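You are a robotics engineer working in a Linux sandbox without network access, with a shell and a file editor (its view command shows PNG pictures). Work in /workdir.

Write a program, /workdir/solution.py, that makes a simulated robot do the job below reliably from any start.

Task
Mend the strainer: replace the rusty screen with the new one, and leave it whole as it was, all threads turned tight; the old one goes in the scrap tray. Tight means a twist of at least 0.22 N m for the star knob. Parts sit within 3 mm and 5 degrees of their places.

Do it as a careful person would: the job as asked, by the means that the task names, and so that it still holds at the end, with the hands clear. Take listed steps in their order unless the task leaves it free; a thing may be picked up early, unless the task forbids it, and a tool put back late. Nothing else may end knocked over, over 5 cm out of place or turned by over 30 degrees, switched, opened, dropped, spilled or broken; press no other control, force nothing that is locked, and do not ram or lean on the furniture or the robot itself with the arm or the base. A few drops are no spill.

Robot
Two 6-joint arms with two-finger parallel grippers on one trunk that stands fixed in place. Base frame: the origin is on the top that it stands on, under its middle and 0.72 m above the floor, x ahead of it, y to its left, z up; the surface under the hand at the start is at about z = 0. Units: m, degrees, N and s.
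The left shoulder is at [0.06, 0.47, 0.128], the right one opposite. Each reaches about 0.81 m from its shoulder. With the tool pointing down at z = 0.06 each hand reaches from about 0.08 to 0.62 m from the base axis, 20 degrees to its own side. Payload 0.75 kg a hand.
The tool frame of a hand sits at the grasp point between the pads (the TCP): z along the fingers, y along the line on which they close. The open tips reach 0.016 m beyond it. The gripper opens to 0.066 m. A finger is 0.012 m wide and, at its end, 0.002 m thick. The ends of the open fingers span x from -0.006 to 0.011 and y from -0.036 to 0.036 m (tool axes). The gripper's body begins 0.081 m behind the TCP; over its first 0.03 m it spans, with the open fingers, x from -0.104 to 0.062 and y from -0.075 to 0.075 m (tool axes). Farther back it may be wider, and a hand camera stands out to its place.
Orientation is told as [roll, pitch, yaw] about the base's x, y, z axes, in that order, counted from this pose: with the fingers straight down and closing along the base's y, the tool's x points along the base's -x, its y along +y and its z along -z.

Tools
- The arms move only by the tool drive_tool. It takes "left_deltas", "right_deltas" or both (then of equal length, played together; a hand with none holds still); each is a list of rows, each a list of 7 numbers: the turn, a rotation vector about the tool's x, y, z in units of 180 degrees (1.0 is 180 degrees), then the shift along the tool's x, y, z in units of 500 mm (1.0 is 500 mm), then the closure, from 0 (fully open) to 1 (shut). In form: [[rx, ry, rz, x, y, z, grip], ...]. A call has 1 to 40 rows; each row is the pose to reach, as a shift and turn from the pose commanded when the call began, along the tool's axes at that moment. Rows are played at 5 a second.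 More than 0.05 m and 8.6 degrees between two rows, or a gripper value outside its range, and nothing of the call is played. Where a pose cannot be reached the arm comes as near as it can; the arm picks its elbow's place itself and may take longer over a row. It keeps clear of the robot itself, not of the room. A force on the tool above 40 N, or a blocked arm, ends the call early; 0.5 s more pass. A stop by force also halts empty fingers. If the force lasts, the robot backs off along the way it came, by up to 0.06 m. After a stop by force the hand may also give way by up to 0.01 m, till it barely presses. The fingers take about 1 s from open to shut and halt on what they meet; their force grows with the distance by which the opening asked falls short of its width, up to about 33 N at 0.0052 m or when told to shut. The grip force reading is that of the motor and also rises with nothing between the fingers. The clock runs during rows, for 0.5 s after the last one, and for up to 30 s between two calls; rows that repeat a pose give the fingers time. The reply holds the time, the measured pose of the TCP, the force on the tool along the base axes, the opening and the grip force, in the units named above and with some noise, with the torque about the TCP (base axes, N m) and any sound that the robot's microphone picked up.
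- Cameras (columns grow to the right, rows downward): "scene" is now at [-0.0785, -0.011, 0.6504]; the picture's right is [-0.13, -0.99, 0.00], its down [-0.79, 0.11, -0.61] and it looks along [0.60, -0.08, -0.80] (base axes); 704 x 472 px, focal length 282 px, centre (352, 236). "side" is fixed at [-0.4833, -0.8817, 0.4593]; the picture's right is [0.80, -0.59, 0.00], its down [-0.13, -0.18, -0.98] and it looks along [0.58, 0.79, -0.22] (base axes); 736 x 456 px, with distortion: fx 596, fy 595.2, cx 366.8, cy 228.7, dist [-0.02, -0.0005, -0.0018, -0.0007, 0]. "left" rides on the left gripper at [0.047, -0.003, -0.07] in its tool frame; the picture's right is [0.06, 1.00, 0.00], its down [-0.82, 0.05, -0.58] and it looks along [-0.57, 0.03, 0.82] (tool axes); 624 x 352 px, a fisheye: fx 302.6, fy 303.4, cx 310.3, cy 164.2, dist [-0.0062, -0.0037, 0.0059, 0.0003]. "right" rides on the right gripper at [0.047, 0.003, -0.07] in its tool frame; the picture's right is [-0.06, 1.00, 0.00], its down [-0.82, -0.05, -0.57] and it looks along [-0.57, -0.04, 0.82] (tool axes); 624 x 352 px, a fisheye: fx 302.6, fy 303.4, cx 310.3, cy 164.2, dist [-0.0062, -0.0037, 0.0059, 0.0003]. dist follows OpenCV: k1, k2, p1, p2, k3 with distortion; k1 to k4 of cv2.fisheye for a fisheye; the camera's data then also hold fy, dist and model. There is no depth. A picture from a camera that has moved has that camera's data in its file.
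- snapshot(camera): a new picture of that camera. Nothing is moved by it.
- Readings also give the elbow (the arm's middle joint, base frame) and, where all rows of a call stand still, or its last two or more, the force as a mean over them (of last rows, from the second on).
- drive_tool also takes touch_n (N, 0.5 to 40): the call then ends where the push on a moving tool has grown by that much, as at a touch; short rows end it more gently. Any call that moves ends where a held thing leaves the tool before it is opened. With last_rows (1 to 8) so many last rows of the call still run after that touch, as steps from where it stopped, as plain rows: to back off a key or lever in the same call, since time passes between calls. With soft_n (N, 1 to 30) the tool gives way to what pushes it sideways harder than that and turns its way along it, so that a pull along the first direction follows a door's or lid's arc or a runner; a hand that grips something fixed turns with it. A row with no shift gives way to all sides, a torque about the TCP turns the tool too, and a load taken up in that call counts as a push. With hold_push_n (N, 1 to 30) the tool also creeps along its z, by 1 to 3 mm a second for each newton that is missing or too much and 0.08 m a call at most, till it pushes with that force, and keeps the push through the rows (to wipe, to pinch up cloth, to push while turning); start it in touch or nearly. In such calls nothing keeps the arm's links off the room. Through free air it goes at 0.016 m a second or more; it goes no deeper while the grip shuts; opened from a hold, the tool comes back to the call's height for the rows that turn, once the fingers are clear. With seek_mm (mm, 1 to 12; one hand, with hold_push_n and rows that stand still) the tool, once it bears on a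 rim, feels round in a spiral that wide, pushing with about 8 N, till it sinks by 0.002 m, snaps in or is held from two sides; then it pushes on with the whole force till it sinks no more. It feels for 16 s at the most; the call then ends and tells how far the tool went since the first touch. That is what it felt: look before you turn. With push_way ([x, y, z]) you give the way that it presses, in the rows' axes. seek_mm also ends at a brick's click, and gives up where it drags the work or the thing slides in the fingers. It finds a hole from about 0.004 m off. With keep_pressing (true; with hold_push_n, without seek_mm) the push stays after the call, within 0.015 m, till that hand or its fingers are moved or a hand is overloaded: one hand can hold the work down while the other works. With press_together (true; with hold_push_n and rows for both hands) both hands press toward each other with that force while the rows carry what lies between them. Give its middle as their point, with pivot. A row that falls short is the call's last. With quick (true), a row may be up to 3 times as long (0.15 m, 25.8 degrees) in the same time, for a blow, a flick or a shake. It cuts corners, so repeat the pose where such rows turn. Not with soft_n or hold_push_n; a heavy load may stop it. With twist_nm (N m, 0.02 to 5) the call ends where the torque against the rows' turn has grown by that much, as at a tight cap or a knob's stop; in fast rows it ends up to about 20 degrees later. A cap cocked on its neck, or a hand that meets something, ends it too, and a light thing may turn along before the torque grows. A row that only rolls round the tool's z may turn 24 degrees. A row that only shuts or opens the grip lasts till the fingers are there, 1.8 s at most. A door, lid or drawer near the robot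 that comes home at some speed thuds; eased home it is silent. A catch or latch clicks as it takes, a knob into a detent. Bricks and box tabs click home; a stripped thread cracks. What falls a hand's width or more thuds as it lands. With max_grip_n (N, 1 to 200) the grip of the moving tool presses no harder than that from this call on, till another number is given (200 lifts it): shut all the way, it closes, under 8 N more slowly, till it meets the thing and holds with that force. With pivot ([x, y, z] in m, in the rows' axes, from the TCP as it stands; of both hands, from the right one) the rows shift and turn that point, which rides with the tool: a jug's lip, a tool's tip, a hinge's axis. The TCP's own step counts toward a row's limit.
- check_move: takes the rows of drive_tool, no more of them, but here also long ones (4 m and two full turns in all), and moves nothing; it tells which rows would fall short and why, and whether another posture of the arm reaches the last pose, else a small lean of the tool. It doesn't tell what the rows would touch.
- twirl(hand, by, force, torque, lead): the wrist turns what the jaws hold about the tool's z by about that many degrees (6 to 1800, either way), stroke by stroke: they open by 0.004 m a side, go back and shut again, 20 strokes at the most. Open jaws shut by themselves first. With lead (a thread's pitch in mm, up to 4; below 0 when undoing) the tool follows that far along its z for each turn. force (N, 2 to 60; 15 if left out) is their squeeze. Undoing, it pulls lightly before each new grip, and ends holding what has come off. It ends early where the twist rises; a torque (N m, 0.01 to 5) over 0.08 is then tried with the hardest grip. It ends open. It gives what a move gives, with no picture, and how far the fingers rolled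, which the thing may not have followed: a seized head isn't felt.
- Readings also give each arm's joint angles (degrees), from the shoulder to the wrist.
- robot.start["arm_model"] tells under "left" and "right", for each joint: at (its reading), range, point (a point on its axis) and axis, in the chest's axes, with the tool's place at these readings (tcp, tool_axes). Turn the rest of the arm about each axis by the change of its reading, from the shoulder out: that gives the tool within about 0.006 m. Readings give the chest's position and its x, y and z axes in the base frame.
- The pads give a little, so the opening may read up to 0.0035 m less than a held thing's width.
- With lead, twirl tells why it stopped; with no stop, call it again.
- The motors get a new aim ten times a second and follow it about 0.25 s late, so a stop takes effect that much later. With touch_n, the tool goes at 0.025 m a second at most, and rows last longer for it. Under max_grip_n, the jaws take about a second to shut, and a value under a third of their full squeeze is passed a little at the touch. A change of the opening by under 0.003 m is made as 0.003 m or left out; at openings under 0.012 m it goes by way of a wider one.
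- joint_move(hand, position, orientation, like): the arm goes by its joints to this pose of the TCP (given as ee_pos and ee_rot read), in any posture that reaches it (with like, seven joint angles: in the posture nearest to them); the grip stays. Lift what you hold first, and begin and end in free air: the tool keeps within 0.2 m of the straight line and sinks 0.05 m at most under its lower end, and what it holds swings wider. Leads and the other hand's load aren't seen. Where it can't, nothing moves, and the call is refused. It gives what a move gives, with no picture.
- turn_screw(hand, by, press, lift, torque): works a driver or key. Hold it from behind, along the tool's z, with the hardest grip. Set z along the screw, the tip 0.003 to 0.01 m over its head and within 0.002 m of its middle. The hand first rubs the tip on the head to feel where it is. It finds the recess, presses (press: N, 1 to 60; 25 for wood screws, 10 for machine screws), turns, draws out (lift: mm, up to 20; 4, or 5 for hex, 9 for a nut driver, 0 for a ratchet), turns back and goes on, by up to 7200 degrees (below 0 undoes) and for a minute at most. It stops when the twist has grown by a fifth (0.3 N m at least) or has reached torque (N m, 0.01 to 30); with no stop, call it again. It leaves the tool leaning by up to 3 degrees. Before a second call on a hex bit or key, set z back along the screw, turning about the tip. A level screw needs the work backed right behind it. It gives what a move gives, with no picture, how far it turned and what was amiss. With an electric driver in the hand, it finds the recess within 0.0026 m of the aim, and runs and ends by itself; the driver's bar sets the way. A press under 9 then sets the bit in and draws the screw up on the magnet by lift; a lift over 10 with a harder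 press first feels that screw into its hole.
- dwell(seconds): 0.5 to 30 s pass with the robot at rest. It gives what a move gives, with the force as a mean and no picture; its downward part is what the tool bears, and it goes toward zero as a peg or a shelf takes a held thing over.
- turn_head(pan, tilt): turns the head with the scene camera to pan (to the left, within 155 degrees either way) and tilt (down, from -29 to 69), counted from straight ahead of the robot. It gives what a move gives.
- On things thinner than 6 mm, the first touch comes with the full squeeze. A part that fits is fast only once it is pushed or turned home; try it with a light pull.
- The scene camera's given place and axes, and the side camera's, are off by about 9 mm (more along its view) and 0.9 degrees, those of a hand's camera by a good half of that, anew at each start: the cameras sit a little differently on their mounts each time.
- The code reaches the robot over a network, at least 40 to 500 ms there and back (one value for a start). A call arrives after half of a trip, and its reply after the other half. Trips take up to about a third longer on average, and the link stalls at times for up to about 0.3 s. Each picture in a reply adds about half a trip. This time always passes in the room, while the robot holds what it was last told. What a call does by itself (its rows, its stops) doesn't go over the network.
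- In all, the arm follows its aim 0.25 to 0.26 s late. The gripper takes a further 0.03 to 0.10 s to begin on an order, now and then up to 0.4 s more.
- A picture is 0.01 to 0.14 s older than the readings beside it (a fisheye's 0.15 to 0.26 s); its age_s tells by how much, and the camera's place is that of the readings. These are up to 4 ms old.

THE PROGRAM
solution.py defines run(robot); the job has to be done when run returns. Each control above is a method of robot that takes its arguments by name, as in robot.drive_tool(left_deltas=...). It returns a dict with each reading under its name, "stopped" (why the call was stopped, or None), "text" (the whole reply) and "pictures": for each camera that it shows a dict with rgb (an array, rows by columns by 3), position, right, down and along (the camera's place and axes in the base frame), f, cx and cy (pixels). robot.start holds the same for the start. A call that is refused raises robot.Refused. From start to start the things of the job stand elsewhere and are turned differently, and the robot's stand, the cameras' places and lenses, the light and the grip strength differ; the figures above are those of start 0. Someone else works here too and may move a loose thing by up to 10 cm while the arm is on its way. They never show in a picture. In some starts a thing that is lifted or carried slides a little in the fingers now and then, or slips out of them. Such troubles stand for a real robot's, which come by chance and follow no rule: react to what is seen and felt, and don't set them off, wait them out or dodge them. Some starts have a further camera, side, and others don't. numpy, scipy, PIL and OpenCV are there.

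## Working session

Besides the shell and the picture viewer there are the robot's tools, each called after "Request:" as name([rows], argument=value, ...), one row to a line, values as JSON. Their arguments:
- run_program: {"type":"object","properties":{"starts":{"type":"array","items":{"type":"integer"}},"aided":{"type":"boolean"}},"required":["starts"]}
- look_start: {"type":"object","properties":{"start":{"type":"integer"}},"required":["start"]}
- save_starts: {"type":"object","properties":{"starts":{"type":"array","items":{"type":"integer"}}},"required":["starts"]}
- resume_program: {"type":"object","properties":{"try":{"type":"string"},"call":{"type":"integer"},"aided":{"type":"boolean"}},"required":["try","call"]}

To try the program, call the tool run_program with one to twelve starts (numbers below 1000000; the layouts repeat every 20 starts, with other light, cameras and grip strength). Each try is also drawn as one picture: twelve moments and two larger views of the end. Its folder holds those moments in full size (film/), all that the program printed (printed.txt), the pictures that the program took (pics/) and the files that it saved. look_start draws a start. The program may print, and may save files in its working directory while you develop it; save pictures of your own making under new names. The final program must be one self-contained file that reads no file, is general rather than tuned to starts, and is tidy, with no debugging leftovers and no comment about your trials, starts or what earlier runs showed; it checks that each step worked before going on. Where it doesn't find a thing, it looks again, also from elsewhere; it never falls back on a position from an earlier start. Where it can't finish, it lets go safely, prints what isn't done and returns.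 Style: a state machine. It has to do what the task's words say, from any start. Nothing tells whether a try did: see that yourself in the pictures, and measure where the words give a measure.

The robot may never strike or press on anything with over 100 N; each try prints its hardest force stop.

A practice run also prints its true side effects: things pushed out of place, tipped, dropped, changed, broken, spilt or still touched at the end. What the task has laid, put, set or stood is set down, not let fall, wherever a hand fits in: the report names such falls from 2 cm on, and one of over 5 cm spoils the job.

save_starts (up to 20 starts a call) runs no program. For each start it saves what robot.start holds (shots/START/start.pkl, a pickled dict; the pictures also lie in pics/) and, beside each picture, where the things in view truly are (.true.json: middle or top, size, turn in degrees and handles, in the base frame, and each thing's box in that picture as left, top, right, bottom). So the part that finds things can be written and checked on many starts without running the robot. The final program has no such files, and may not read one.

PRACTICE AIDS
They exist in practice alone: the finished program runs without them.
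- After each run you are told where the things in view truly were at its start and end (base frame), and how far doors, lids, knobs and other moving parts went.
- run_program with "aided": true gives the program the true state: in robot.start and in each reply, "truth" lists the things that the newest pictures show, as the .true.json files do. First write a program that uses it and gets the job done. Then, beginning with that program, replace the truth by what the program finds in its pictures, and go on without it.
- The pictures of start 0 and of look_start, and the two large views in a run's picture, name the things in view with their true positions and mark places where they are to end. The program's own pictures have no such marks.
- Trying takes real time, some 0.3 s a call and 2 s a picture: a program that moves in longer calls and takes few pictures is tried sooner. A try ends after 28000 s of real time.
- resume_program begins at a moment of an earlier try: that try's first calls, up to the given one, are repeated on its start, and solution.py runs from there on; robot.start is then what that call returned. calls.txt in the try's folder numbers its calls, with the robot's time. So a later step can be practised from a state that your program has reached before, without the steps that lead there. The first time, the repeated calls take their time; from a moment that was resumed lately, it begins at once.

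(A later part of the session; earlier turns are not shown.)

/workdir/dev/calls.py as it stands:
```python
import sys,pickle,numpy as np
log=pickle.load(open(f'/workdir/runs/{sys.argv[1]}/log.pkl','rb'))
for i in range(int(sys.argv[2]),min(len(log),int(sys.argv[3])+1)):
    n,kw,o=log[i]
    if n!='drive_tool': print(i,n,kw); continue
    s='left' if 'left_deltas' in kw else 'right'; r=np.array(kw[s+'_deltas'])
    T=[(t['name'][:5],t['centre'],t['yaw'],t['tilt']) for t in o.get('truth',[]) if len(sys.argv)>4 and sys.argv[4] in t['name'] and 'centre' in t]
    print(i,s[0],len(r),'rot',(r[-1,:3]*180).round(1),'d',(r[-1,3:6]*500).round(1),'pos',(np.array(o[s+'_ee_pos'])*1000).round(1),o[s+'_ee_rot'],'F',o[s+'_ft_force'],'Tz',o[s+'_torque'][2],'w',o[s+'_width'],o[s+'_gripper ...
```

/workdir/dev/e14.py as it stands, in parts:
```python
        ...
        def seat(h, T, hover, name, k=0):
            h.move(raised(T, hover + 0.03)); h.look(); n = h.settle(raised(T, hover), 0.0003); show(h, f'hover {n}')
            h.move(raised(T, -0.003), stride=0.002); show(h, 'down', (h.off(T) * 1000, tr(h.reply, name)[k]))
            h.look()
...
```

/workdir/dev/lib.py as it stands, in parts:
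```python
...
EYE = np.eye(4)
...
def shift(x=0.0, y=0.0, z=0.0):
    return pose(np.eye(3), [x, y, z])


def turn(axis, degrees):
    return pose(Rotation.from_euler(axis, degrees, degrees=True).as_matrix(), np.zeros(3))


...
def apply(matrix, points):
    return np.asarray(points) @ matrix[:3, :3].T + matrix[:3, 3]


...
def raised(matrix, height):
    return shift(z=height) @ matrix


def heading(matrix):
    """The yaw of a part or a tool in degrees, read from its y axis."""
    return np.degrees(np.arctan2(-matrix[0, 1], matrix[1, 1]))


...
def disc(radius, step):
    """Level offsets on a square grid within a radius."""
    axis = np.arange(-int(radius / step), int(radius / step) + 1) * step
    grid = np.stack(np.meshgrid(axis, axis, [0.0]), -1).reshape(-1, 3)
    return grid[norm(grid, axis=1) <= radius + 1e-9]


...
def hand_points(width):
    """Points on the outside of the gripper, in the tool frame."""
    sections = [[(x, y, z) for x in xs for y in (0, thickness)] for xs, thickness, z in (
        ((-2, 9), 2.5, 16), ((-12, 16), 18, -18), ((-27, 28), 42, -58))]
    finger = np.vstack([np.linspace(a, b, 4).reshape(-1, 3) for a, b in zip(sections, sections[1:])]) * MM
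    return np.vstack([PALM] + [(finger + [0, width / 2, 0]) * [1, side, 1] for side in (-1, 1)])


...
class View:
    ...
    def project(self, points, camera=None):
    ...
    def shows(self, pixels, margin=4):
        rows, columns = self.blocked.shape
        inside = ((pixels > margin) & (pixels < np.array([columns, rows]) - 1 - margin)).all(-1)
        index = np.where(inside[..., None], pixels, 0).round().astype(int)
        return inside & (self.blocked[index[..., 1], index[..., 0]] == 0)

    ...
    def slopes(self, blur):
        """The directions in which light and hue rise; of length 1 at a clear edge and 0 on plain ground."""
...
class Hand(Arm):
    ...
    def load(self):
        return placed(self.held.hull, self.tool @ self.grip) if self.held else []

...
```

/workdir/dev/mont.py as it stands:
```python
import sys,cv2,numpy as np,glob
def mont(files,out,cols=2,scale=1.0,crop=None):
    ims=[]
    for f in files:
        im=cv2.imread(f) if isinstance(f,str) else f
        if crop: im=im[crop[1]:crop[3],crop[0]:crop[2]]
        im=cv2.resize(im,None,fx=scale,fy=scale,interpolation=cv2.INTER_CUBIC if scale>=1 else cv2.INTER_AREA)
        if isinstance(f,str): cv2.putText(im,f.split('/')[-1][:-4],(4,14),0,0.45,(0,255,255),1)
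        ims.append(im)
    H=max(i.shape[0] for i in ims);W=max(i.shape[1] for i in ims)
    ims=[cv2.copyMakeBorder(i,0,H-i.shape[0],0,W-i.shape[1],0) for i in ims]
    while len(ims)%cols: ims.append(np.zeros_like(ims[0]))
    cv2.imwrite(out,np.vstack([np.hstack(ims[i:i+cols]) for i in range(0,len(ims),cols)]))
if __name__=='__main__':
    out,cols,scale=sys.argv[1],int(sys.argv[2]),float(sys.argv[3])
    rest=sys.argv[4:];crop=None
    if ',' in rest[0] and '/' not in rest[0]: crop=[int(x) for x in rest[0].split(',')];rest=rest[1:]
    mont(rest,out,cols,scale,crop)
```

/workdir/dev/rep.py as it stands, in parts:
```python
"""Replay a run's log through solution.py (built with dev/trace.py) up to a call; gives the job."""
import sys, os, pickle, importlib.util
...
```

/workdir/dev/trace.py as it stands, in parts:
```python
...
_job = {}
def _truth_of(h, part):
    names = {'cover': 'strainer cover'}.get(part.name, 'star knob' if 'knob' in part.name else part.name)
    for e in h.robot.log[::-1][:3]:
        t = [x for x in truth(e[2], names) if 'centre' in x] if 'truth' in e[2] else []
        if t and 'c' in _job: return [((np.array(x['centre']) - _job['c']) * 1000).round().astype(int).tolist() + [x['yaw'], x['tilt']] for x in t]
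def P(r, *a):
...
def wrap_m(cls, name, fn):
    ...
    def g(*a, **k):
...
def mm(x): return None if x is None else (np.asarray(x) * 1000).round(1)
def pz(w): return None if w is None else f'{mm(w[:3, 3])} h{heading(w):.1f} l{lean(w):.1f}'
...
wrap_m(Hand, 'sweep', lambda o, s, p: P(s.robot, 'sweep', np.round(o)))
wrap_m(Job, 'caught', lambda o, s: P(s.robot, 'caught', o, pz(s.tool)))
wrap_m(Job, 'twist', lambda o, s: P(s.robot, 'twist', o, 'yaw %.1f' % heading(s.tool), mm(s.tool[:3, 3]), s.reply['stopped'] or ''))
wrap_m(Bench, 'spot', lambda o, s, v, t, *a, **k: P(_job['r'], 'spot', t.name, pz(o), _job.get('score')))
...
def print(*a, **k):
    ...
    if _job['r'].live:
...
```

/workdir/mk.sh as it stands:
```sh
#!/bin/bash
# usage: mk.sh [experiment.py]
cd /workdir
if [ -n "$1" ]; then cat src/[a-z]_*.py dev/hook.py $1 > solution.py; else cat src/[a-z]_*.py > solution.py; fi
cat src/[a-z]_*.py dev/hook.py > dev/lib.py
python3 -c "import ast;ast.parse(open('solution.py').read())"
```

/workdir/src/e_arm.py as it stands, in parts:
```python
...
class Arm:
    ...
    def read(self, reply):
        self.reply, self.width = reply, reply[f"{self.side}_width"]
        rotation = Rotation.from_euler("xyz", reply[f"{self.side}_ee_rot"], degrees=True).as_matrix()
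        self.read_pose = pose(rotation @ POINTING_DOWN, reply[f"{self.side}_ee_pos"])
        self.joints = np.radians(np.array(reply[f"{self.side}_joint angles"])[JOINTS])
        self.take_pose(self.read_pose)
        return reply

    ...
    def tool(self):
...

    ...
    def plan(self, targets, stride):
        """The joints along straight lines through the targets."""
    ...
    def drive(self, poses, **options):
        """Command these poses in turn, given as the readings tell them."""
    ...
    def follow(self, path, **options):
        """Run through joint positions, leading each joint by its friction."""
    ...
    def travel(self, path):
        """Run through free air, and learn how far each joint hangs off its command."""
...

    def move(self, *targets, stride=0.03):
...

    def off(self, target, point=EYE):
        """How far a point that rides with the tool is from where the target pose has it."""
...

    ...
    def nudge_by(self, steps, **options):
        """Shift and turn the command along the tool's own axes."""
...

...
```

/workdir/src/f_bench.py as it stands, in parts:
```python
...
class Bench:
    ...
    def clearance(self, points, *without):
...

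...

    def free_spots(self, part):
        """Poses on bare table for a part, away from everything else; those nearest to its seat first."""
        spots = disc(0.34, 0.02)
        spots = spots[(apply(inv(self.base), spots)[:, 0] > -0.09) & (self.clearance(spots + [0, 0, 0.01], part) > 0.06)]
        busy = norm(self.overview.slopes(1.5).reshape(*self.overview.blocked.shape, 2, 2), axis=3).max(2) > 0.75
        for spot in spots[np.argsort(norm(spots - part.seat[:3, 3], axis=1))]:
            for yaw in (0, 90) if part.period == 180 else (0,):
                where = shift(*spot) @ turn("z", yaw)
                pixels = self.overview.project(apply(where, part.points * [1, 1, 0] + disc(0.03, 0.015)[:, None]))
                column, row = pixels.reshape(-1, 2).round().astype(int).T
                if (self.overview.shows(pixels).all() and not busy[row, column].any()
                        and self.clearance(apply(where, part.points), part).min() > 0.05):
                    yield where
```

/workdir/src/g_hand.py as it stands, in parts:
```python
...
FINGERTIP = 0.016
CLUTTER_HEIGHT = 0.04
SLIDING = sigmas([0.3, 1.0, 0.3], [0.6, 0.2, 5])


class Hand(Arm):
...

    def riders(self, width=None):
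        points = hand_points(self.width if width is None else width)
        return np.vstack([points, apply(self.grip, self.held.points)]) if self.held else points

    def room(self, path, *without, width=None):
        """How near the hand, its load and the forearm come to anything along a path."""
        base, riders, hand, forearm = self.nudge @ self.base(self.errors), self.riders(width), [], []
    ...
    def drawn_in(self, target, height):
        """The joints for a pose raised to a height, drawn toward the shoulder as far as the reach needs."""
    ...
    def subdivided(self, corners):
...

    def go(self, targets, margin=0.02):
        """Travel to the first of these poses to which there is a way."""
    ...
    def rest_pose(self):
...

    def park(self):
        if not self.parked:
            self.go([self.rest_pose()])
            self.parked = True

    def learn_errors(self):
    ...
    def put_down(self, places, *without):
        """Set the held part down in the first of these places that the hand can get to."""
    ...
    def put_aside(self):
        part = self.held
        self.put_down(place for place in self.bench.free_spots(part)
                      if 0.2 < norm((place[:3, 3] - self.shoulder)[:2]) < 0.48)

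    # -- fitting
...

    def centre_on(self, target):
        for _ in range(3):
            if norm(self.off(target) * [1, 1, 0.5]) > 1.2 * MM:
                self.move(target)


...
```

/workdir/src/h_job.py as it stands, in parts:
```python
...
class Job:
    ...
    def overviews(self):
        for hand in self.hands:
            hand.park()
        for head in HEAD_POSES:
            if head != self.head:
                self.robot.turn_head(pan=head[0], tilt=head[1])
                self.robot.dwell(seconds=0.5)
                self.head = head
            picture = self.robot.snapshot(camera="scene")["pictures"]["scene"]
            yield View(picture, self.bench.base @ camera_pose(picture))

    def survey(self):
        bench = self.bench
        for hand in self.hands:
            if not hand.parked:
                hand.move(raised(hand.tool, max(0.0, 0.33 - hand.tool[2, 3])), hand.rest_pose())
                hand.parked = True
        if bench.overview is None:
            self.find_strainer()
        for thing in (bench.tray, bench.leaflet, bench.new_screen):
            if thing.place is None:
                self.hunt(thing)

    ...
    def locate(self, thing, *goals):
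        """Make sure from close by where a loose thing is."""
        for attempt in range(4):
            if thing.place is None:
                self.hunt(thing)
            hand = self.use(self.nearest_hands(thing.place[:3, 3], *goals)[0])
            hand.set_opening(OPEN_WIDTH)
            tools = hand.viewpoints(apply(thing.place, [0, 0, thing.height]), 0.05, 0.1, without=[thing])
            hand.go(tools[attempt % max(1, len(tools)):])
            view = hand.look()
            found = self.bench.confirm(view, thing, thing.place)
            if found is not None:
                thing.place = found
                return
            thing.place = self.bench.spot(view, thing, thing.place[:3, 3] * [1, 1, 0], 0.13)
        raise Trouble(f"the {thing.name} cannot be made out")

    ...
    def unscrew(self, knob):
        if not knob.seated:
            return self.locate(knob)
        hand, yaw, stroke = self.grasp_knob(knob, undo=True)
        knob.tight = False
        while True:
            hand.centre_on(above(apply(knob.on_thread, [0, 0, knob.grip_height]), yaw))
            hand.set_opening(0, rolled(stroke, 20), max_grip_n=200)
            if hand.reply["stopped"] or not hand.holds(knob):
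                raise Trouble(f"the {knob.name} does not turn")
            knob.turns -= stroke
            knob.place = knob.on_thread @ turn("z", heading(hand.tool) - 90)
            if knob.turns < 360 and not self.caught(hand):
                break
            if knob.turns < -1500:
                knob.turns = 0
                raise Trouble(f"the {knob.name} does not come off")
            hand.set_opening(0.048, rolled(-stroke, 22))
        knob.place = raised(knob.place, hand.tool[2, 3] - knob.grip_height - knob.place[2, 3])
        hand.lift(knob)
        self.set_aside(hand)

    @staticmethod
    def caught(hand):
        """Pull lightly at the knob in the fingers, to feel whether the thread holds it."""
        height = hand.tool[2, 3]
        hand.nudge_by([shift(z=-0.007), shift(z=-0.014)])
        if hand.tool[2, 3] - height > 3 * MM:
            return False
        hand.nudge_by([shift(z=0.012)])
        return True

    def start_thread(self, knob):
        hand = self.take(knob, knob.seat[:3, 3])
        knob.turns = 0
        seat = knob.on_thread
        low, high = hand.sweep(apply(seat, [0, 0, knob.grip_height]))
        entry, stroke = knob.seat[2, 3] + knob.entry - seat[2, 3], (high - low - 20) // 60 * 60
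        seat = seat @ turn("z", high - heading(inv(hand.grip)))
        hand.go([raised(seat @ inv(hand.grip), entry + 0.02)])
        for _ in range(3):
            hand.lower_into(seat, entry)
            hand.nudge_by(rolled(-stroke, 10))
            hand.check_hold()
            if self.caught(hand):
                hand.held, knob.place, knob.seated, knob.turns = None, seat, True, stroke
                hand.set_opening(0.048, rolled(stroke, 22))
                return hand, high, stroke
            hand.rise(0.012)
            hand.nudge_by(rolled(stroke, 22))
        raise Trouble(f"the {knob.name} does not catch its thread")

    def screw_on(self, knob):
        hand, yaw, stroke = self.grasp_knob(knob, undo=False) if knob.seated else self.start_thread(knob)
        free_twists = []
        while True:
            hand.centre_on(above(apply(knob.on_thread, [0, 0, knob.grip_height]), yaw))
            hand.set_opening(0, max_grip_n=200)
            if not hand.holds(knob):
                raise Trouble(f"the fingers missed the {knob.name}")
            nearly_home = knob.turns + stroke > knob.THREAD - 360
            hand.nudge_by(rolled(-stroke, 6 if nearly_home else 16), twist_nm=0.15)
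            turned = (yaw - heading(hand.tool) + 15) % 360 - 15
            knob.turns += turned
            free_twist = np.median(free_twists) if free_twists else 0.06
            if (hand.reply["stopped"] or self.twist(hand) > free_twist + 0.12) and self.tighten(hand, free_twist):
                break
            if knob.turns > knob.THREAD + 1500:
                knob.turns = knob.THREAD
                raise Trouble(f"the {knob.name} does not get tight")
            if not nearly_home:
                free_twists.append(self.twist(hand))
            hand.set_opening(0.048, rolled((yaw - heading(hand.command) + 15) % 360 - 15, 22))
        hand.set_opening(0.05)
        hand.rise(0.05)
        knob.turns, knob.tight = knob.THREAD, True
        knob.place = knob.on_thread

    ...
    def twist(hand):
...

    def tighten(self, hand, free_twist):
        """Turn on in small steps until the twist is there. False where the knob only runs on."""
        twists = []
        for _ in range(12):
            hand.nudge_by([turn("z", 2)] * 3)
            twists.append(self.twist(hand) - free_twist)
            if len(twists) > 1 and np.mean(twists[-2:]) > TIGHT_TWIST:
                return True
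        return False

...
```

```bash
cd /workdir && python3 dev/calls.py 017_start2 44 60 knob | cut -c1-260; echo; python3 dev/calls.py 017_start2 94 106 knob | cut -c1-260; echo; python3 dev/calls.py 017_start1 46 57 knob | cut -c1-260
```

```text
44 l 13 rot [  -0.   -0. -120.] d [ 0. -0.  0.] pos [ 97.7  40.8 129. ] [0.6, -0.1, 148.8] F [1.0, -3.9, 3.7] Tz 0.01 w 0.0481 0.1  ('star ', [0.1, 0.156, 0.118], -90.0, 0) ('star ', [0.1, 0.044, 0.124], 149.0, 0)
45 l 2 rot [-1.7  1.2  0.4] d [ -2.7   0.3 -14.6] pos [ 96.7  41.  130.3] [0.7, 0.0, 148.0] F [1.8, -12.8, 0.1] Tz 0.0 w 0.0481 0.1  ('star ', [0.1, 0.156, 0.118], -90.0, 0) ('star ', [0.1, 0.044, 0.124], 149.0, 0)
46 l 14 rot [ -0.   0. 120.] d [-0.  0.  0.] pos [ 94.8  41.4 131.1] [-0.6, 0.8, 26.6] F [-0.4, -4.2, -4.8] Tz -0.06 w 0.0311 32.4  ('star ', [0.1, 0.156, 0.118], -90.0, 0) ('star ', [0.1, 0.044, 0.125], 28.0, 0)
47 l 2 rot [-0.  0.  0.] d [ -0.  -0. -14.] pos [ 95.1  41.5 133.5] [-0.1, 0.6, 27.3] F [0.3, -0.3, -30.9] Tz -0.04 w 0.0312 32.7  ('star ', [0.1, 0.156, 0.118], -90.0, 0) ('star ', [0.1, 0.044, 0.125], 29.0, 0)
48 l 1 rot [-0.  0.  0.] d [ 0.  0. 12.] pos [ 95.3  41.5 133.4] [-0.3, 0.6, 27.4] F [1.0, -11.9, 2.0] Tz -0.04 w 0.031 33.2  ('star ', [0.1, 0.156, 0.118], -90.0, 0) ('star ', [0.1, 0.044, 0.125], 29.0, 0)
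49 l 13 rot [   0.   -0. -120.] d [0. 0. 0.] pos [ 95.2  41.5 133.1] [0.9, 0.0, 148.1] F [-0.2, -9.7, 1.3] Tz 0.01 w 0.048 0.1  ('star ', [0.1, 0.156, 0.118], -90.0, 0) ('star ', [0.1, 0.044, 0.125], 29.0, 0)
50 l 2 rot [ 0.9 -0.7 -0.2] d [ 1.6 -2.  10.2] pos [ 97.   42.3 130.8] [1.0, 0.0, 147.8] F [0.3, -7.2, 2.6] Tz 0.05 w 0.048 0.0  ('star ', [0.1, 0.156, 0.118], -90.0, 0) ('star ', [0.1, 0.044, 0.125], 29.0, 0)
51 l 14 rot [  0.  -0. 120.] d [0. 0. 0.] pos [ 95.   41.3 131.7] [-0.7, 1.0, 26.8] F [-1.7, -5.3, 2.6] Tz -0.08 w 0.0311 33.2  ('star ', [0.1, 0.156, 0.118], -90.0, 0) ('star ', [0.1, 0.044, 0.126], -91.0, 0)
52 l 2 rot [-0. -0.  0.] d [ -0.  -0. -14.] pos [ 94.9  41.2 132. ] [-0.1, 0.8, 27.3] F [-1.4, -1.2, -24.6] Tz -0.08 w 0.0311 32.7  ('star ', [0.1, 0.156, 0.118], -90.0, 0) ('star ', [0.1, 0.044, 0.126], -91.0, 0)
53 l 1 rot [-0. -0.  0.] d [ 0. -0. 12.] pos [ 95.   41.2 131.9] [-0.3, 0.9, 27.4] F [-0.3, -11.6, 8.1] Tz -0.09 w 0.0311 33.3  ('star ', [0.1, 0.156, 0.118], -90.0, 0) ('star ', [0.1, 0.044, 0.126], -91.0, 0)
54 l 13 rot [  -0.    0. -120.] d [ 0. -0.  0.] pos [ 97.7  42.3 130.4] [0.8, -0.1, 148.5] F [0.2, -1.7, -0.5] Tz 0.0 w 0.0481 0.0  ('star ', [0.1, 0.156, 0.118], -90.0, 0) ('star ', [0.1, 0.044, 0.126], -91.0, 0)
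55 l 2 rot [-1.   0.9  0.3] d [ -1.1   2.7 -10.9] pos [ 96.5  43.3 130.7] [0.5, -0.3, 147.9] F [0.7, -0.1, -5.1] Tz 0.01 w 0.0481 0.0  ('star ', [0.1, 0.156, 0.118], -90.0, 0) ('star ', [0.1, 0.044, 0.126], -91.0, 0)
56 l 2 rot [-0.5  0.4  0. ] d [ 1.3  1.6 -0.6] pos [ 95.8  42.  132.7] [0.8, 0.0, 147.6] F [-0.8, 0.9, -4.3] Tz 0.01 w 0.0481 0.1  ('star ', [0.1, 0.156, 0.118], -90.0, 0) ('star ', [0.1, 0.044, 0.126], -91.0, 0)
57 l 14 rot [ -0.   0. 120.] d [0. 0. 0.] pos [ 94.8  41.2 134.7] [-0.8, 0.9, 27.1] F [-0.7, -1.7, -0.5] Tz -0.02 w 0.0311 32.5  ('star ', [0.1, 0.156, 0.118], -90.0, 0) ('star ', [0.1, 0.044, 0.127], 148.0, 1)
58 l 2 rot [-0. -0. -0.] d [  0.   0. -14.] pos [ 95.2  40.7 144.3] [-0.8, 0.8, 27.2] F [0.3, 0.5, -5.2] Tz -0.01 w 0.0311 32.6  ('star ', [0.1, 0.156, 0.118], -90.0, 0) ('star ', [0.101, 0.044, 0.137], 148.0, 1)
59 l 3 rot [-1.4 -0.4  0.1] d [-0.1 -0.4  5.2] pos [ 95.   41.2 149.3] [-0.6, 0.8, 27.4] F [-0.7, 6.7, -5.7] Tz 0.04 w 0.0311 33.3  ('star ', [0.1, 0.156, 0.118], -90.0, 0) ('star ', [0.101, 0.044, 0.142], 148.0, 1)
60 l 15 rot [ -0.1  -1.1 -31.2] d [-105.4  -73.3  126.7] pos [221.8  16.   32.8] [-0.7, 1.3, 58.3] F [0.4, -3.1, 2.6] Tz 0.0 w 0.0311 33.5  ('star ', [0.1, 0.156, 0.118], -90.0, 0) ('star ', [0.225, 0.019, 0.025], 179.0, 1)

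94 l 2 rot [-0.9  0.8  0.3] d [ -4.2  -2.5 -10.7] pos [ 95.4 153.4 131. ] [0.9, 0.0, 147.7] F [1.5, -7.9, -0.7] Tz -0.01 w 0.048 0.0  ('star ', [0.1, 0.156, 0.123], -91.0, 0) ('star ', [0.222, 0.018, 0.012], 179.0, 0)
95 l 14 rot [  0.  -0. 120.] d [0. 0. 0.] pos [ 95.4 153.6 132. ] [-0.7, 0.6, 27.0] F [3.3, -9.9, 1.6] Tz -0.04 w 0.0309 33.1  ('star ', [0.1, 0.156, 0.124], 149.0, 0) ('star ', [0.222, 0.018, 0.012], 179.0, 0)
96 l 13 rot [  -0.    0. -120.] d [ 0. -0.  0.] pos [ 94.4 155.  131.6] [0.8, 0.0, 148.1] F [0.4, -8.8, 0.4] Tz 0.04 w 0.0479 0.0  ('star ', [0.1, 0.156, 0.124], 149.0, 0) ('star ', [0.222, 0.018, 0.012], 179.0, 0)
97 l 2 rot [ 1.  -0.9 -0.4] d [3.8 2.3 9.2] pos [ 94.5 153.7 128.8] [0.6, -0.1, 147.9] F [-1.4, 6.7, 0.1] Tz 0.0 w 0.0479 0.0  ('star ', [0.1, 0.156, 0.124], 149.0, 0) ('star ', [0.222, 0.018, 0.012], 179.0, 0)
98 l 2 rot [-1.5  1.1  0.1] d [ -0.7  -1.3 -13.1] pos [ 95.2 154.3 131. ] [0.8, 0.0, 147.8] F [-0.7, -3.2, -4.7] Tz 0.02 w 0.0479 0.0  ('star ', [0.1, 0.156, 0.124], 149.0, 0) ('star ', [0.222, 0.018, 0.012], 179.0, 0)
99 l 14 rot [  0.   0. 120.] d [-0.  0.  0.] pos [ 95.4 153.5 132.8] [-0.5, 1.0, 26.8] F [-1.5, -2.0, -4.8] Tz -0.09 w 0.0309 33.0  ('star ', [0.1, 0.156, 0.125], 29.0, 0) ('star ', [0.222, 0.018, 0.012], 179.0, 0)
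100 l 2 rot [ 0. -0. -0.] d [  0.   0. -14.] pos [ 96.4 153.8 136.2] [-0.1, 0.9, 27.6] F [0.7, 0.9, -0.7] Tz 0.03 w 0.0309 32.7 stopped in row 2 (left hand): the force on the tool passed its limit a ('star ', [0.1, 0.156, 0.125], 30.0, 0) ('star ', [0.222, 0.0
101 l 4 rot [1.8 1.3 0. ] d [  2.3  -0.8 -26. ] pos [ 96.6 154.  138.2] [0.2, 0.9, 27.7] F [0.2, -1.9, 10.6] Tz 0.05 w 0.0309 33.2 stopped in row 4 (left hand): the force on the tool passed its limit a ('star ', [0.1, 0.156, 0.125], 30.0, 0) ('star ', [0.222, 
102 l 4 rot [2.1 1.3 0.1] d [  2.4  -0.3 -32.7] pos [ 96.9 154.  139.8] [0.4, 1.1, 27.7] F [0.8, -1.3, 4.8] Tz 0.01 w 0.0309 33.3 stopped in row 3 (left hand): the force on the tool passed its limit a ('star ', [0.1, 0.156, 0.125], 30.0, 0) ('star ', [0.222, 0
103 l 4 rot [2.3 1.1 0.1] d [  2.5  -0.1 -32.6] pos [ 97.2 154.1 141.6] [0.7, 1.3, 27.7] F [1.1, -0.9, 8.1] Tz 0.02 w 0.0309 32.4 stopped in row 3 (left hand): the force on the tool passed its limit a ('star ', [0.1, 0.156, 0.125], 30.0, 0) ('star ', [0.222, 0
104 l 4 rot [2.6 0.9 0.1] d [  2.6   0.2 -32.6] pos [ 97.3 154.  142.8] [0.8, 1.4, 27.8] F [-0.4, -0.7, 4.0] Tz -0.01 w 0.0309 32.8 stopped in row 3 (left hand): the force on the tool passed its limit a ('star ', [0.1, 0.156, 0.125], 30.0, 0) ('star ', [0.222,
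105 l 4 rot [2.7 0.8 0.1] d [  2.6   0.3 -32.6] pos [ 96.9 153.9 165.7] [-0.4, 1.8, 27.7] F [0.1, -1.2, 0.7] Tz -0.05 w 0.0 23.8 stopped in row 4 (left hand): the held thing left the tool; the comman ('star ', [0.1, 0.156, 0.125], 30.0, 0) ('star ', [0.222, 0.
106 l 2 rot [-0.  0. -0.] d [0. 0. 0.] pos [ 96.9 153.9 165.6] [-0.4, 1.8, 27.7] F [1.1, -1.0, 0.0] Tz 0.0 w 0.05 0.0  ('star ', [0.1, 0.156, 0.125], 30.0, 0) ('star ', [0.222, 0.018, 0.012], 179.0, 0)

46 r 2 rot [-0.8  2.2  0.2] d [  0.8  -0.1 -21. ] pos [206.9 -55.4 131.7] [3.8, -2.4, -90.6] F [0.1, 0.5, -5.2] Tz 0.06 w 0.0482 0.1  ('star ', [0.2, 0.056, 0.118], -90.0, 0) ('star ', [0.2, -0.056, 0.125], -92.0, 0)
47 r 2 rot [ 0.1 -0.   0. ] d [-0.8 -1.6  3.2] pos [205.7 -54.6 132.6] [3.9, -2.1, -90.7] F [3.3, 9.9, 0.1] Tz 0.04 w 0.0482 0.0  ('star ', [0.2, 0.056, 0.118], -90.0, 0) ('star ', [0.2, -0.056, 0.125], -92.0, 0)
48 r 17 rot [ 0. -0. 60.] d [0. 0. 0.] pos [206.2 -54.7 133.4] [3.2, 2.8, -151.4] F [4.7, 8.9, 1.1] Tz -0.07 w 0.0312 27.0  ('star ', [0.2, 0.056, 0.118], -90.0, 0) ('star ', [0.2, -0.056, 0.126], -153.0, 0)
49 r 2 rot [-0.  0. -0.] d [  0.   0. -14.] pos [205.8 -54.9 134.3] [3.7, 2.3, -150.9] F [0.9, -3.8, -28.8] Tz 0.0 w 0.0315 26.9  ('star ', [0.2, 0.056, 0.118], -90.0, 0) ('star ', [0.2, -0.056, 0.126], -152.0, 0)
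50 r 1 rot [-0.  0. -0.] d [ 0. -0. 12.] pos [205.8 -54.9 134.3] [3.7, 2.3, -150.9] F [4.7, 9.4, 2.2] Tz -0.09 w 0.0311 27.4  ('star ', [0.2, 0.056, 0.118], -90.0, 0) ('star ', [0.2, -0.056, 0.126], -152.0, 0)
51 r 16 rot [ -0.   0. -60.] d [ 0. -0.  0.] pos [203.8 -53.6 134.1] [3.8, -1.7, -89.9] F [-1.6, -1.2, -4.0] Tz 0.02 w 0.0481 0.1  ('star ', [0.2, 0.056, 0.118], -90.0, 0) ('star ', [0.2, -0.056, 0.126], -151.0, 0)
52 r 2 rot [ 0.6 -2.1  0.1] d [ 0.3  1.7 16.1] pos [204.9 -53.5 130.4] [3.7, -2.4, -90.4] F [-4.8, -10.2, -3.2] Tz 0.06 w 0.0481 0.0  ('star ', [0.2, 0.056, 0.118], -90.0, 0) ('star ', [0.2, -0.056, 0.126], -151.0, 0)
53 r 2 rot [-0.7  2.2  0.3] d [ -2.3   0.9 -15.3] pos [205.9 -54.8 132.7] [3.8, -1.7, -90.7] F [2.9, 13.0, 0.9] Tz 0.02 w 0.0481 0.0  ('star ', [0.2, 0.056, 0.118], -90.0, 0) ('star ', [0.2, -0.056, 0.126], -151.0, 0)
54 r 17 rot [-0. -0. 60.] d [0. 0. 0.] pos [205.7 -55.5 133.3] [3.1, 2.6, -151.6] F [1.2, 8.1, 0.1] Tz -0.02 w 0.0309 27.1  ('star ', [0.2, 0.056, 0.118], -90.0, 0) ('star ', [0.2, -0.056, 0.127], 148.0, 1)
55 r 2 rot [ 0.  0. -0.] d [  0.   0. -14.] pos [205.9 -55.8 141.9] [3.6, 2.3, -151.2] F [-0.4, -0.5, -6.8] Tz -0.03 w 0.0309 27.1  ('star ', [0.2, 0.056, 0.118], -90.0, 0) ('star ', [0.201, -0.057, 0.135], 148.0, 1)
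56 r 3 rot [-0.1  0.1  0.4] d [ 0.  -0.3 -6.7] pos [206.2 -55.8 149.5] [3.6, 2.4, -151.3] F [0.1, -0.4, -5.7] Tz 0.0 w 0.0309 27.2  ('star ', [0.2, 0.056, 0.118], -90.0, 0) ('star ', [0.2, -0.057, 0.143], 148.0, 1)
57 r 17 rot [-0.9 -1.2 27.2] d [-135.6  -23.2  126.9] pos [ 85.4 -96.4  33.9] [0.8, 4.1, -178.5] F [1.3, 1.0, 3.6] Tz -0.02 w 0.0309 27.1  ('star ', [0.2, 0.056, 0.118], -90.0, 0) ('star ', [0.08, -0.099, 0.027], 120.0, 0)
```

```bash
cd /workdir && cat dev/off.py dev/t25.py | head -70; grep -n "trouble\|go \[" runs/017_start8/trace.txt | cut -c1-160 | head -50; ls runs/017_start8 runs/017_start8/pics | head -30
```

```text
import sys; sys.path.insert(0,'/workdir/dev')
from lib import *
from mont import mont
def views(run, centre=None, extra=lambda i: []):
    log=pickle.load(open(f'/workdir/runs/{run}/log.pkl','rb'))
    c=centre or truth(log[0][2],'strainer cover')[0]['centre']
    class R:
        start=log[0][2]; cur=None
        def snapshot(s,camera): return s.cur
    r=R(); arms={s:Arm(r,s,shift(-c[0],-c[1])) for s in ('left','right')}; out={}
    for i,(name,kw,o) in enumerate(log):
        if name=='snapshot':
            if kw['camera'] not in arms: continue
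            a=arms[kw['camera']]; r.cur=o; v=a.look(); ok=a.sight(v,placed(BODY),extra(i))
            v.tool=a.tool; v.width=a.width; v.ok=ok; v.truth=o.get('truth'); out[i]=v
        elif i:
            for a in arms.values(): a.read(o)
    return out
def draw(v,scene,scale=3,crop=None,hidden=False,dots=[]):
    im=cv2.resize(v.rgb[...,::-1],None,fx=scale,fy=scale,interpolation=cv2.INTER_CUBIC); eye=v.camera[:3,3]
    if scene:
        p,_=edge_samples(scene,eye); d=norm(p-eye,axis=1)
        if not hidden: p=p[cast(scene,eye,(p-eye)/d[:,None])[0]>d-MM]
        for u in v.project(p): cv2.circle(im,tuple(((u+.5)*scale-.5).round().astype(int).tolist()),1,(0,255,0),-1)
    for u in dots: cv2.circle(im,tuple(((u+.5)*scale-.5).round().astype(int).tolist()),1,(255,0,255),-1)
    return im if crop is None else im[crop[1]*scale:crop[3]*scale,crop[0]*scale:crop[2]*scale]
import sys,time,json; sys.path.insert(0,'/workdir/dev')
from off import *
ims=[]
for s in range(int(sys.argv[1]),int(sys.argv[2])):
    st=pickle.load(open(f'/workdir/shots/{s}/start.pkl','rb')); pic=st['pictures']['scene']
    t=json.load(open(f'/workdir/shots/{s}/pics/000_scene.true.json')); t=t if isinstance(t,list) else t['things']
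    TT={x['name']:x for x in t if 'centre' in x}
    v=View(pic,camera_pose(pic)); t0=time.time()
    def far(m,d=.05): return ([x[0] for x in m if norm(x[1][:2,3]-m[0][1][:2,3])>d]+[0])[0]
    m=search(v,BODY,[turn('z',y) for y in range(-90,90,15)],np.array([.2,0,0]),.3,1.8)
    f=fit_part(v,BODY,m[0][1],[],sigmas([.01,.01,10],[10,10,.01]),(5,3,2,2)); S=f.where
    c=np.array(TT['strainer cover']['centre'])*[1,1,0]
    out='%d S %.2f/%.2f %s %.1f n%d %.2f %.0fs'%(s,m[0][0],far(m),((S[:2,3]-c[:2])*1e3).round(),heading(S),f.agreeing,f.share,time.time()-t0)
    known=placed(BODY,S)+placed(POLE)+placed([Prism(rectangle(20,76),56,130,VAGUE)],S); sc=placed(BODY,S)
    for name,sol,yaws,cen,rad,blur,hull in (('scrap tray',TRAY,range(0,180,10),(.2,0),.4,1.8,TRAY),('leaflet',LEAFLET,range(-45,46,3),(.45,.1),.3,1.8,LEAFLET_HULL),('new screen',NEW_SCREEN,[0],(.2,.1),.3,.7,NEW_SCREEN)):
        t0=time.time(); h=v.hide(known)
        m=search(h,sol,[turn('z',y) for y in yaws],np.array([*cen,0]),rad,blur); w=m[0][1]
        if name!='new screen':
            f=fit_part(h,sol,w,[],sigmas([.01,.01,10],[10,10,.01]),(5,3,2,2)); w=f.where
        e=(inv(S)@w)[:2,3]-(np.array(TT[name]['centre'])-c)[:2] if name in TT else np.full(2,np.nan)
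        out+=' | %s %.2f/%.2f %s %.1f %.2f %.0fs'%(name[:4],m[0][0],far(m),(e*1e3).round(),heading(inv(S)@w)-TT.get(name,{'yaw':0})['yaw']-90 if name!='new screen' else 0,f.share,time.time()-t0)
        known=known+placed(hull,w); sc+=placed(sol,w)
    print(out,flush=True); cv2.imwrite(f'view/s{s}.png',draw(v,sc+placed(POLE),1))
5:9 t35 right go [-30.   0. 240.] h-0.0 l180.0 off [-2.6  0.2 -1.9] w 0.066
7:11 t39 right go [-34.5 -59.7 240. ] h60.0 l180.0 off [ 0.7  2.3 -4.7] w 0.066
9:13 t44 right go [ 45.5 -26.2 190. ] h150.0 l180.0 off [ 0.5 -1.1 -5.3] w 0.066
11:15 t48 right go [ 45.1  37.9 190. ] h-140.0 l180.0 off [-0.3  1.3 -4.3] w 0.066
13:18 t53 right go [ 10.  -56.  179.9] h180.0 l180.0 off [ 0.3 -0.1  2.3] w 0.066
16:22 t65 right go [  0.  -56.  159.9] h-90.0 l180.0 off [-0.8  0.1  0.1] w 0.051
23:57 t162 right go [-120.3  -62.    34.5] h-164.7 l179.8 off [ 0.8 -0.4 -0.5] w 0.0312
27:63 t181 right go [ -19.2 -350.   330. ] h-0.0 l180.0 off [-6.  -2.3  4.1] w 0.0512
28:64 t187 left go [-30.   0. 240.] h-0.0 l180.0 off [-0.8 -1.7 -9.9] w 0.066
30:66 t190 left go [-34.5  59.7 240. ] h-60.0 l180.0 off [ 1.  -0.5 -0.9] w 0.066
32:68 t195 left go [ 45.5  26.2 190. ] h-150.0 l180.0 off [ 0.2 -0.5 -2.7] w 0.066
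34:70 t199 left go [ 45.1 -37.9 190. ] h140.0 l180.0 off [-0.1 -0.2 -2.1] w 0.066
36:73 t204 left go [ 10.   56.  179.9] h180.0 l180.0 off [-0.2  1.1 -0.1] w 0.066
39:76 t208 left go [  0.   56.  159.9] h150.0 l180.0 off [ 0.8 -1.   0.4] w 0.051
46:103 t294 left go [-119.7   82.7   34.5] h75.5 l179.5 off [-0.6  0.2 -0.5] w 0.0308
50:108 t307 left go [-18.6 370.  330. ] h-0.0 l180.0 off [-6.1  3.2  2.8] w 0.0508
51:110 t314 right go [  0.    0.  137.2] h90.0 l180.0 off [-1.1 -0.1 -7.7] w 0.044
56:117 t330 right go [-119.9 -179.9   33. ] h179.9 l179.8 off [ 2.4 -0.4  2.8] w 0.0246
60:123 t341 right go [  0.   0. 123.] h135.0 l180.0 off [-1.5 -0.1 -3.5] w 0.0656
65:131 t356 ## trouble: the right hand finds no free way
66:132 t357 ## trouble: the right hand finds no free way
67:133 t359 ## trouble: the right hand finds no free way
68:134 t361 ## trouble: the right hand finds no free way
69:135 t362 ## trouble: the right hand finds no free way
70:136 t363 ## trouble: the right hand finds no free way
71:137 t365 ## trouble: the right hand finds no free way
72:138 t366 ## trouble: the right hand finds no free way
74:139 t367 ## trouble: the right hand finds no free way
runs/017_start8:
calls.txt
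film
film.png
log.pkl
pics
printed.txt
solution.py
trace.txt

runs/017_start8/pics:
000_left.json
000_left.png
000_right.json
000_right.png
000_scene.json
000_scene.png
000_side.json
000_side.png
006_scene.json
006_scene.png
007_scene.json
007_scene.png
008_scene.json
008_scene.png
009_scene.json
009_scene.png
012_right.json
012_right.png
014_right.json
```

```bash
cd /workdir && python3 - <<'E'
import json,glob,pickle
for s in range(20):
    f=sorted(glob.glob(f'shots/{s}/pics/*scene*.true.json'))[0]
    t=json.load(open(f)); t=t['things'] if isinstance(t,dict) else t
    d={}
    for g in glob.glob(f'shots/{s}/pics/*.true.json'):
        t=json.load(open(g)); t=t['things'] if isinstance(t,dict) else t
        for x in t: d[x['name']]=x
    print(s,{k[:9]:(v.get('centre') or v.get('top'))[:2] for k,v in d.items() if k not in('star knob','clamp bar','rusty screen')})
E
```

```text
0 {'new scree': [0.294, 0.133], 'strainer ': [0.2, 0.1], 'scrap tra': [0.29, -0.125], 'leaflet': [0.475, 0.19], 'burner ca': [0.16, -0.26]}
1 {'new scree': [0.061, 0.196], 'strainer ': [0.2, 0.0], 'scrap tra': [0.29, -0.225], 'leaflet': [0.412, 0.128], 'burner ca': [0.16, -0.36]}
2 {'new scree': [0.237, 0.174], 'strainer ': [0.1, 0.1], 'scrap tra': [0.19, -0.125], 'leaflet': [0.415, 0.122], 'burner ca': [0.06, -0.26]}
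3 {'new scree': [0.143, 0.006], 'strainer ': [0.2, 0.1], 'scrap tra': [0.29, -0.125], 'leaflet': [0.454, 0.208], 'burner ca': [0.16, -0.26]}
4 {'new scree': [0.176, 0.016], 'strainer ': [0.1, 0.1], 'scrap tra': [0.19, -0.125], 'leaflet': [0.381, 0.197], 'burner ca': [0.06, -0.26]}
5 {'new scree': [0.13, 0.221], 'strainer ': [0.15, 0.05], 'scrap tra': [0.24, -0.175], 'leaflet': [0.428, 0.103], 'burner ca': [0.11, -0.31]}
6 {'new scree': [0.165, 0.168], 'strainer ': [0.1, 0.05], 'scrap tra': [0.19, -0.175], 'leaflet': [0.331, 0.158], 'burner ca': [0.06, -0.31]}
7 {'new scree': [0.081, 0.118], 'strainer ': [0.2, 0.1], 'scrap tra': [0.29, -0.125], 'burner ca': [0.16, -0.26], 'leaflet': [0.496, 0.088]}
8 {'new scree': [0.232, 0.284], 'strainer ': [0.2, 0.0], 'scrap tra': [0.29, -0.225], 'leaflet': [0.494, 0.037], 'burner ca': [0.16, -0.36]}
9 {'new scree': [0.114, 0.105], 'strainer ': [0.2, 0.1], 'scrap tra': [0.29, -0.125], 'leaflet': [0.506, 0.099], 'burner ca': [0.16, -0.26]}
10 {'new scree': [0.257, 0.165], 'strainer ': [0.2, 0.05], 'scrap tra': [0.29, -0.175], 'leaflet': [0.496, 0.052], 'burner ca': [0.16, -0.31]}
11 {'new scree': [0.089, 0.189], 'strainer ': [0.15, 0.05], 'scrap tra': [0.24, -0.175], 'leaflet': [0.454, -0.069], 'burner ca': [0.11, -0.31]}
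12 {'new scree': [0.294, 0.024], 'strainer ': [0.2, 0.05], 'scrap tra': [0.29, -0.175], 'leaflet': [0.493, 0.062], 'burner ca': [0.16, -0.31]}
13 {'new scree': [0.12, 0.213], 'strainer ': [0.15, 0.05], 'scrap tra': [0.24, -0.175], 'leaflet': [0.426, 0.118], 'burner ca': [0.11, -0.31]}
14 {'new scree': [0.346, 0.163], 'strainer ': [0.2, 0.0], 'scrap tra': [0.29, -0.225], 'leaflet': [0.494, -0.104], 'burner ca': [0.16, -0.36]}
15 {'new scree': [0.189, 0.239], 'strainer ': [0.2, 0.05], 'scrap tra': [0.29, -0.175], 'leaflet': [0.518, -0.025], 'burner ca': [0.16, -0.31]}
16 {'new scree': [0.302, 0.259], 'strainer ': [0.2, 0.0], 'scrap tra': [0.29, -0.225], 'leaflet': [0.481, 0.106], 'burner ca': [0.16, -0.36]}
17 {'new scree': [0.222, 0.165], 'strainer ': [0.15, 0.05], 'scrap tra': [0.24, -0.175], 'leaflet': [0.464, -0.013], 'burner ca': [0.11, -0.31]}
18 {'new scree': [0.085, 0.121], 'strainer ': [0.2, 0.1], 'scrap tra': [0.29, -0.125], 'leaflet': [0.45, 0.233], 'burner ca': [0.16, -0.26]}
19 {'new scree': [0.06, 0.099], 'strainer ': [0.2, 0.1], 'scrap tra': [0.29, -0.125], 'leaflet': [0.501, 0.062], 'burner ca': [0.16, -0.26]}
```

```bash
cd /workdir && python3 - <<'E'
import re
def sub(f,a,b):
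    s=open(f).read(); assert s.count(a)==1,(f,a,s.count(a)); open(f,'w').write(s.replace(a,b))
# parking
s=open('src/f_bench.py').read()
i=s.index('    def free_spots')
s=s[:i]+'''    def free_spots(self, part, shoulder):
        """Poses on bare table for a part; first those that are roomy, easy to reach and near to its seat."""
        spots = disc(0.42, 0.02)
        reach, on_top = norm((spots - shoulder)[:, :2], axis=1), apply(inv(self.base), spots)[:, 0] > -0.12
        spots = spots[on_top & (reach > 0.18) & (reach < 0.56)]
        busy = norm(self.overview.slopes(1.5).reshape(*self.overview.blocked.shape, 2, 2), axis=3).max(2) > 0.75
        margin, choices = disc(0.025, 0.0125)[:, None], []
        for posture in (EYE, turn("z", 90))[:2 if part.period == 180 else 1]:
            points = spots[:, None] + apply(posture, part.points)
            rooms = self.clearance(points.reshape(-1, 3), part).reshape(len(spots), -1).min(1)
            for spot, outline, room in zip(spots, points, rooms):
                pixels = self.overview.project(outline * [1, 1, 0] + margin).reshape(-1, 2)
                if room > 0.025 and self.overview.shows(pixels).all() and not busy[tuple(pixels.astype(int).T[::-1])].any():
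                    stretch = max(0.0, abs(norm((spot - shoulder)[:2]) - 0.35) - 0.12)
                    choices.append((norm(spot - part.seat[:3, 3]) + 12 * max(0.0, 0.055 - room) + 4 * stretch,
                                    shift(*spot) @ posture))
        return [where for _, where in sorted(choices, key=lambda choice: choice[0])]
'''
open('src/f_bench.py','w').write(s)
sub('src/g_hand.py','''        part = self.held
        self.put_down(place for place in self.bench.free_spots(part)
                      if 0.2 < norm((place[:3, 3] - self.shoulder)[:2]) < 0.48)
''','''        self.put_down(self.bench.free_spots(self.held, self.shoulder))
''')
sub('src/g_hand.py','''    def riders(self, width=None):
        points = hand_points(self.width if width is None else width)
        return np.vstack([points, apply(self.grip, self.held.points)]) if self.held else points
''','''    def riders(self, width=None):
        """Points on the hand and its load; on the hand alone where an opening is given."""
        if width is not None or self.held is None:
            return hand_points(width or self.width)
        return np.vstack([hand_points(self.width), apply(self.grip, self.held.points)])
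''')
sub('src/g_hand.py','''    def centre_on(self, target):''','''    def tug(self):
        """Pull lightly at what the fingers hold. True where it stays fast; the pull is then taken off again."""
        start, command = self.tool, self.command
        moved = self.follow(self.plan([raised(start, 0.006)], 0.003))
        for _ in range(8):
            if not moved or self.force[2] < -LIGHT_PULL:
                break
            if self.off(start)[2] > 0.008:
                return False
            moved = self.nudge_by([shift(z=-0.003)])
        self.drive([command])
        return True

    def centre_on(self, target):''')
sub('src/g_hand.py','CLUTTER_HEIGHT = 0.04\n','CLUTTER_HEIGHT = 0.04\nLIGHT_PULL = 19.0\n')
sub('src/e_arm.py','''        self.reply, self.width = reply, reply[f"{self.side}_width"]
''','''        self.reply, self.width = reply, reply[f"{self.side}_width"]
        self.force, self.twist = reply[f"{self.side}_ft_force"], reply[f"{self.side}_torque"][2]
''')
s=open('src/h_job.py').read()
i=s.index('    @staticmethod\n    def caught'); j=s.index('    def start_thread')
s=s[:i]+s[j:]
i=s.index('    @staticmethod\n    def twist'); j=s.index('    def tighten')
s=s[:i]+s[j:]
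s=s.replace('self.caught(hand)','hand.tug()').replace('self.twist(hand)','hand.twist').replace('knob.turns < 360 and','knob.turns <= 0 and')
s=s.replace('''        for hand in self.hands:
            if not hand.parked:
                hand.move(raised(hand.tool, max(0.0, 0.33 - hand.tool[2, 3])), hand.rest_pose())
                hand.parked = True
        if bench.overview''','''        if bench.overview''')
s=s.replace('0.05, 0.1, without=[thing])','0.05, 0.06 + 1.5 * thing.radius,\n                                    without=[thing])')
open('src/h_job.py','w').write(s)
sub('src/g_hand.py','''        if not self.parked:
            self.go([self.rest_pose()])
            self.parked = True
''','''        if self.parked:
            return
        if self.bench.overview is None:
            corners = [self.drawn_in(self.tool, max(self.tool[2, 3], 0.33)), self.posture(self.rest_pose())]
            self.travel(self.subdivided([self.joints] + [joints for joints in corners if joints is not None]))
        else:
            self.go([self.rest_pose()])
        self.parked = True
''')
s=open('dev/trace.py').read()
s=s.replace("wrap_m(Job, 'caught', lambda o, s: P(s.robot, 'caught', o, pz(s.tool)))","wrap_m(Hand, 'tug', lambda o, s: P(s.robot, 'tug', o, pz(s.tool)))")
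s=s.replace("wrap_m(Job, 'twist', lambda o, s: P(s.robot, 'twist', o, 'yaw %.1f' % heading(s.tool), mm(s.tool[:3, 3]), s.reply['stopped'] or ''))",
"wrap_m(Arm, 'nudge_by', lambda o, s, st, **k: ('twist_nm' in k or len(st) == 3) and P(s.robot, 'twist', s.twist, 'yaw %.1f' % heading(s.tool), mm(s.tool[:3, 3]), s.force, (s.reply['stopped'] or '')[:80], _truth_of(s, _job['job'].bench.knobs[0])))")
open('dev/trace.py','w').write(s)
E
grep -n "put_down" -A14 src/g_hand.py | sed -n 1,16p; ./mk.sh dev/trace.py; python3 - <<'E'
import pickle,numpy as np
for s in range(20):
    st=pickle.load(open(f'/workdir/shots/{s}/start.pkl','rb')); print(s,st['left_ee_pos'],st['right_ee_pos'], st['left_joint angles'][3], st['right_joint angles'][3])
E
```

```text
231:    def put_down(self, places, *without):
232-        """Set the held part down in the first of these places that the hand can get to."""
233-        part, width = self.held, self.held.width + 0.02
234-        hover = 0.015 + max([thing.height for thing in without], default=0)
235-        targets = (raised(tool, hover) for place in places for tool in self.ranked(
236-            [where @ inv(self.grip) for where in part.turned(place)], 0.07, 0.012, without, width)[:1])
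237-        target = raised(self.go(targets), -hover)
238-        self.check_hold()
239-        self.follow(self.plan([raised(target, -3 * MM)], 0.004))
240-        self.check_hold()
241-        self.let_go()
242-        part.place = pose(turn("z", heading(part.place))[:3, :3], [*part.place[:2, 3], (target @ self.grip)[2, 3]])
243-
244-    def put_aside(self):
245:        self.put_down(self.bench.free_spots(self.held, self.shoulder))
246-
0 [0.2755, 0.2227, 0.3257] [0.2867, -0.047, 0.2787] 74.2 31.3
1 [0.2591, 0.1308, 0.3019] [0.3154, -0.1614, 0.2805] 63.5 67.3
2 [0.3023, 0.4326, 0.2816] [0.3005, -0.4699, 0.3256] 100.5 90.8
3 [0.2689, 0.2311, 0.3345] [0.2871, -0.0432, 0.2792] 74.3 27.8
4 [0.3757, 0.4304, 0.2816] [0.3003, -0.4699, 0.3263] 87.5 90.8
5 [0.3119, 0.2798, 0.3387] [0.3002, -0.4698, 0.3262] 73.3 90.8
6 [0.2962, 0.2961, 0.3506] [0.3006, -0.47, 0.3265] 74.7 90.8
7 [0.3972, 0.4432, 0.2808] [0.3002, -0.4703, 0.3263] 83.3 90.8
8 [0.3064, 0.1785, 0.2807] [0.3183, -0.1562, 0.28] 72.5 65.4
9 [0.2947, 0.2983, 0.3202] [0.288, -0.0374, 0.2788] 83.6 20.5
10 [0.303, 0.1843, 0.3174] [0.28, -0.0765, 0.2795] 64.1 49.0
11 [0.2973, 0.1936, 0.3127] [0.2848, -0.0553, 0.2788] 68.7 37.7
12 [0.3094, 0.1725, 0.2803] [0.274, -0.0955, 0.2798] 70.8 57.0
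13 [0.305, 0.2872, 0.3123] [0.3005, -0.4701, 0.3258] 82.7 90.8
14 [0.2714, 0.1025, 0.28] [0.3206, -0.1512, 0.2799] 59.5 63.9
15 [0.2973, 0.1933, 0.3046] [0.3003, -0.47, 0.3264] 71.0 90.8
16 [0.3181, 0.1571, 0.2798] [0.3263, -0.1378, 0.2799] 65.8 58.9
17 [0.3274, 0.2611, 0.2811] [0.2879, -0.0377, 0.2813] 83.1 20.8
18 [0.3209, 0.2691, 0.2818] [0.3004, -0.47, 0.3266] 85.2 90.7
19 [0.2785, 0.2187, 0.3064] [0.3002, -0.4703, 0.3261] 78.3 90.8
```

```bash
nproc; free -g; df -h /workdir | tail -1; du -sh /workdir/runs
```

```text
2
               total        used        free      shared  buff/cache   available
Mem:               3           0           2           0           0           3
Swap:              0           0           0
/dev/vda        252G  2.3G   79G   3% /
541M	/workdir/runs
```

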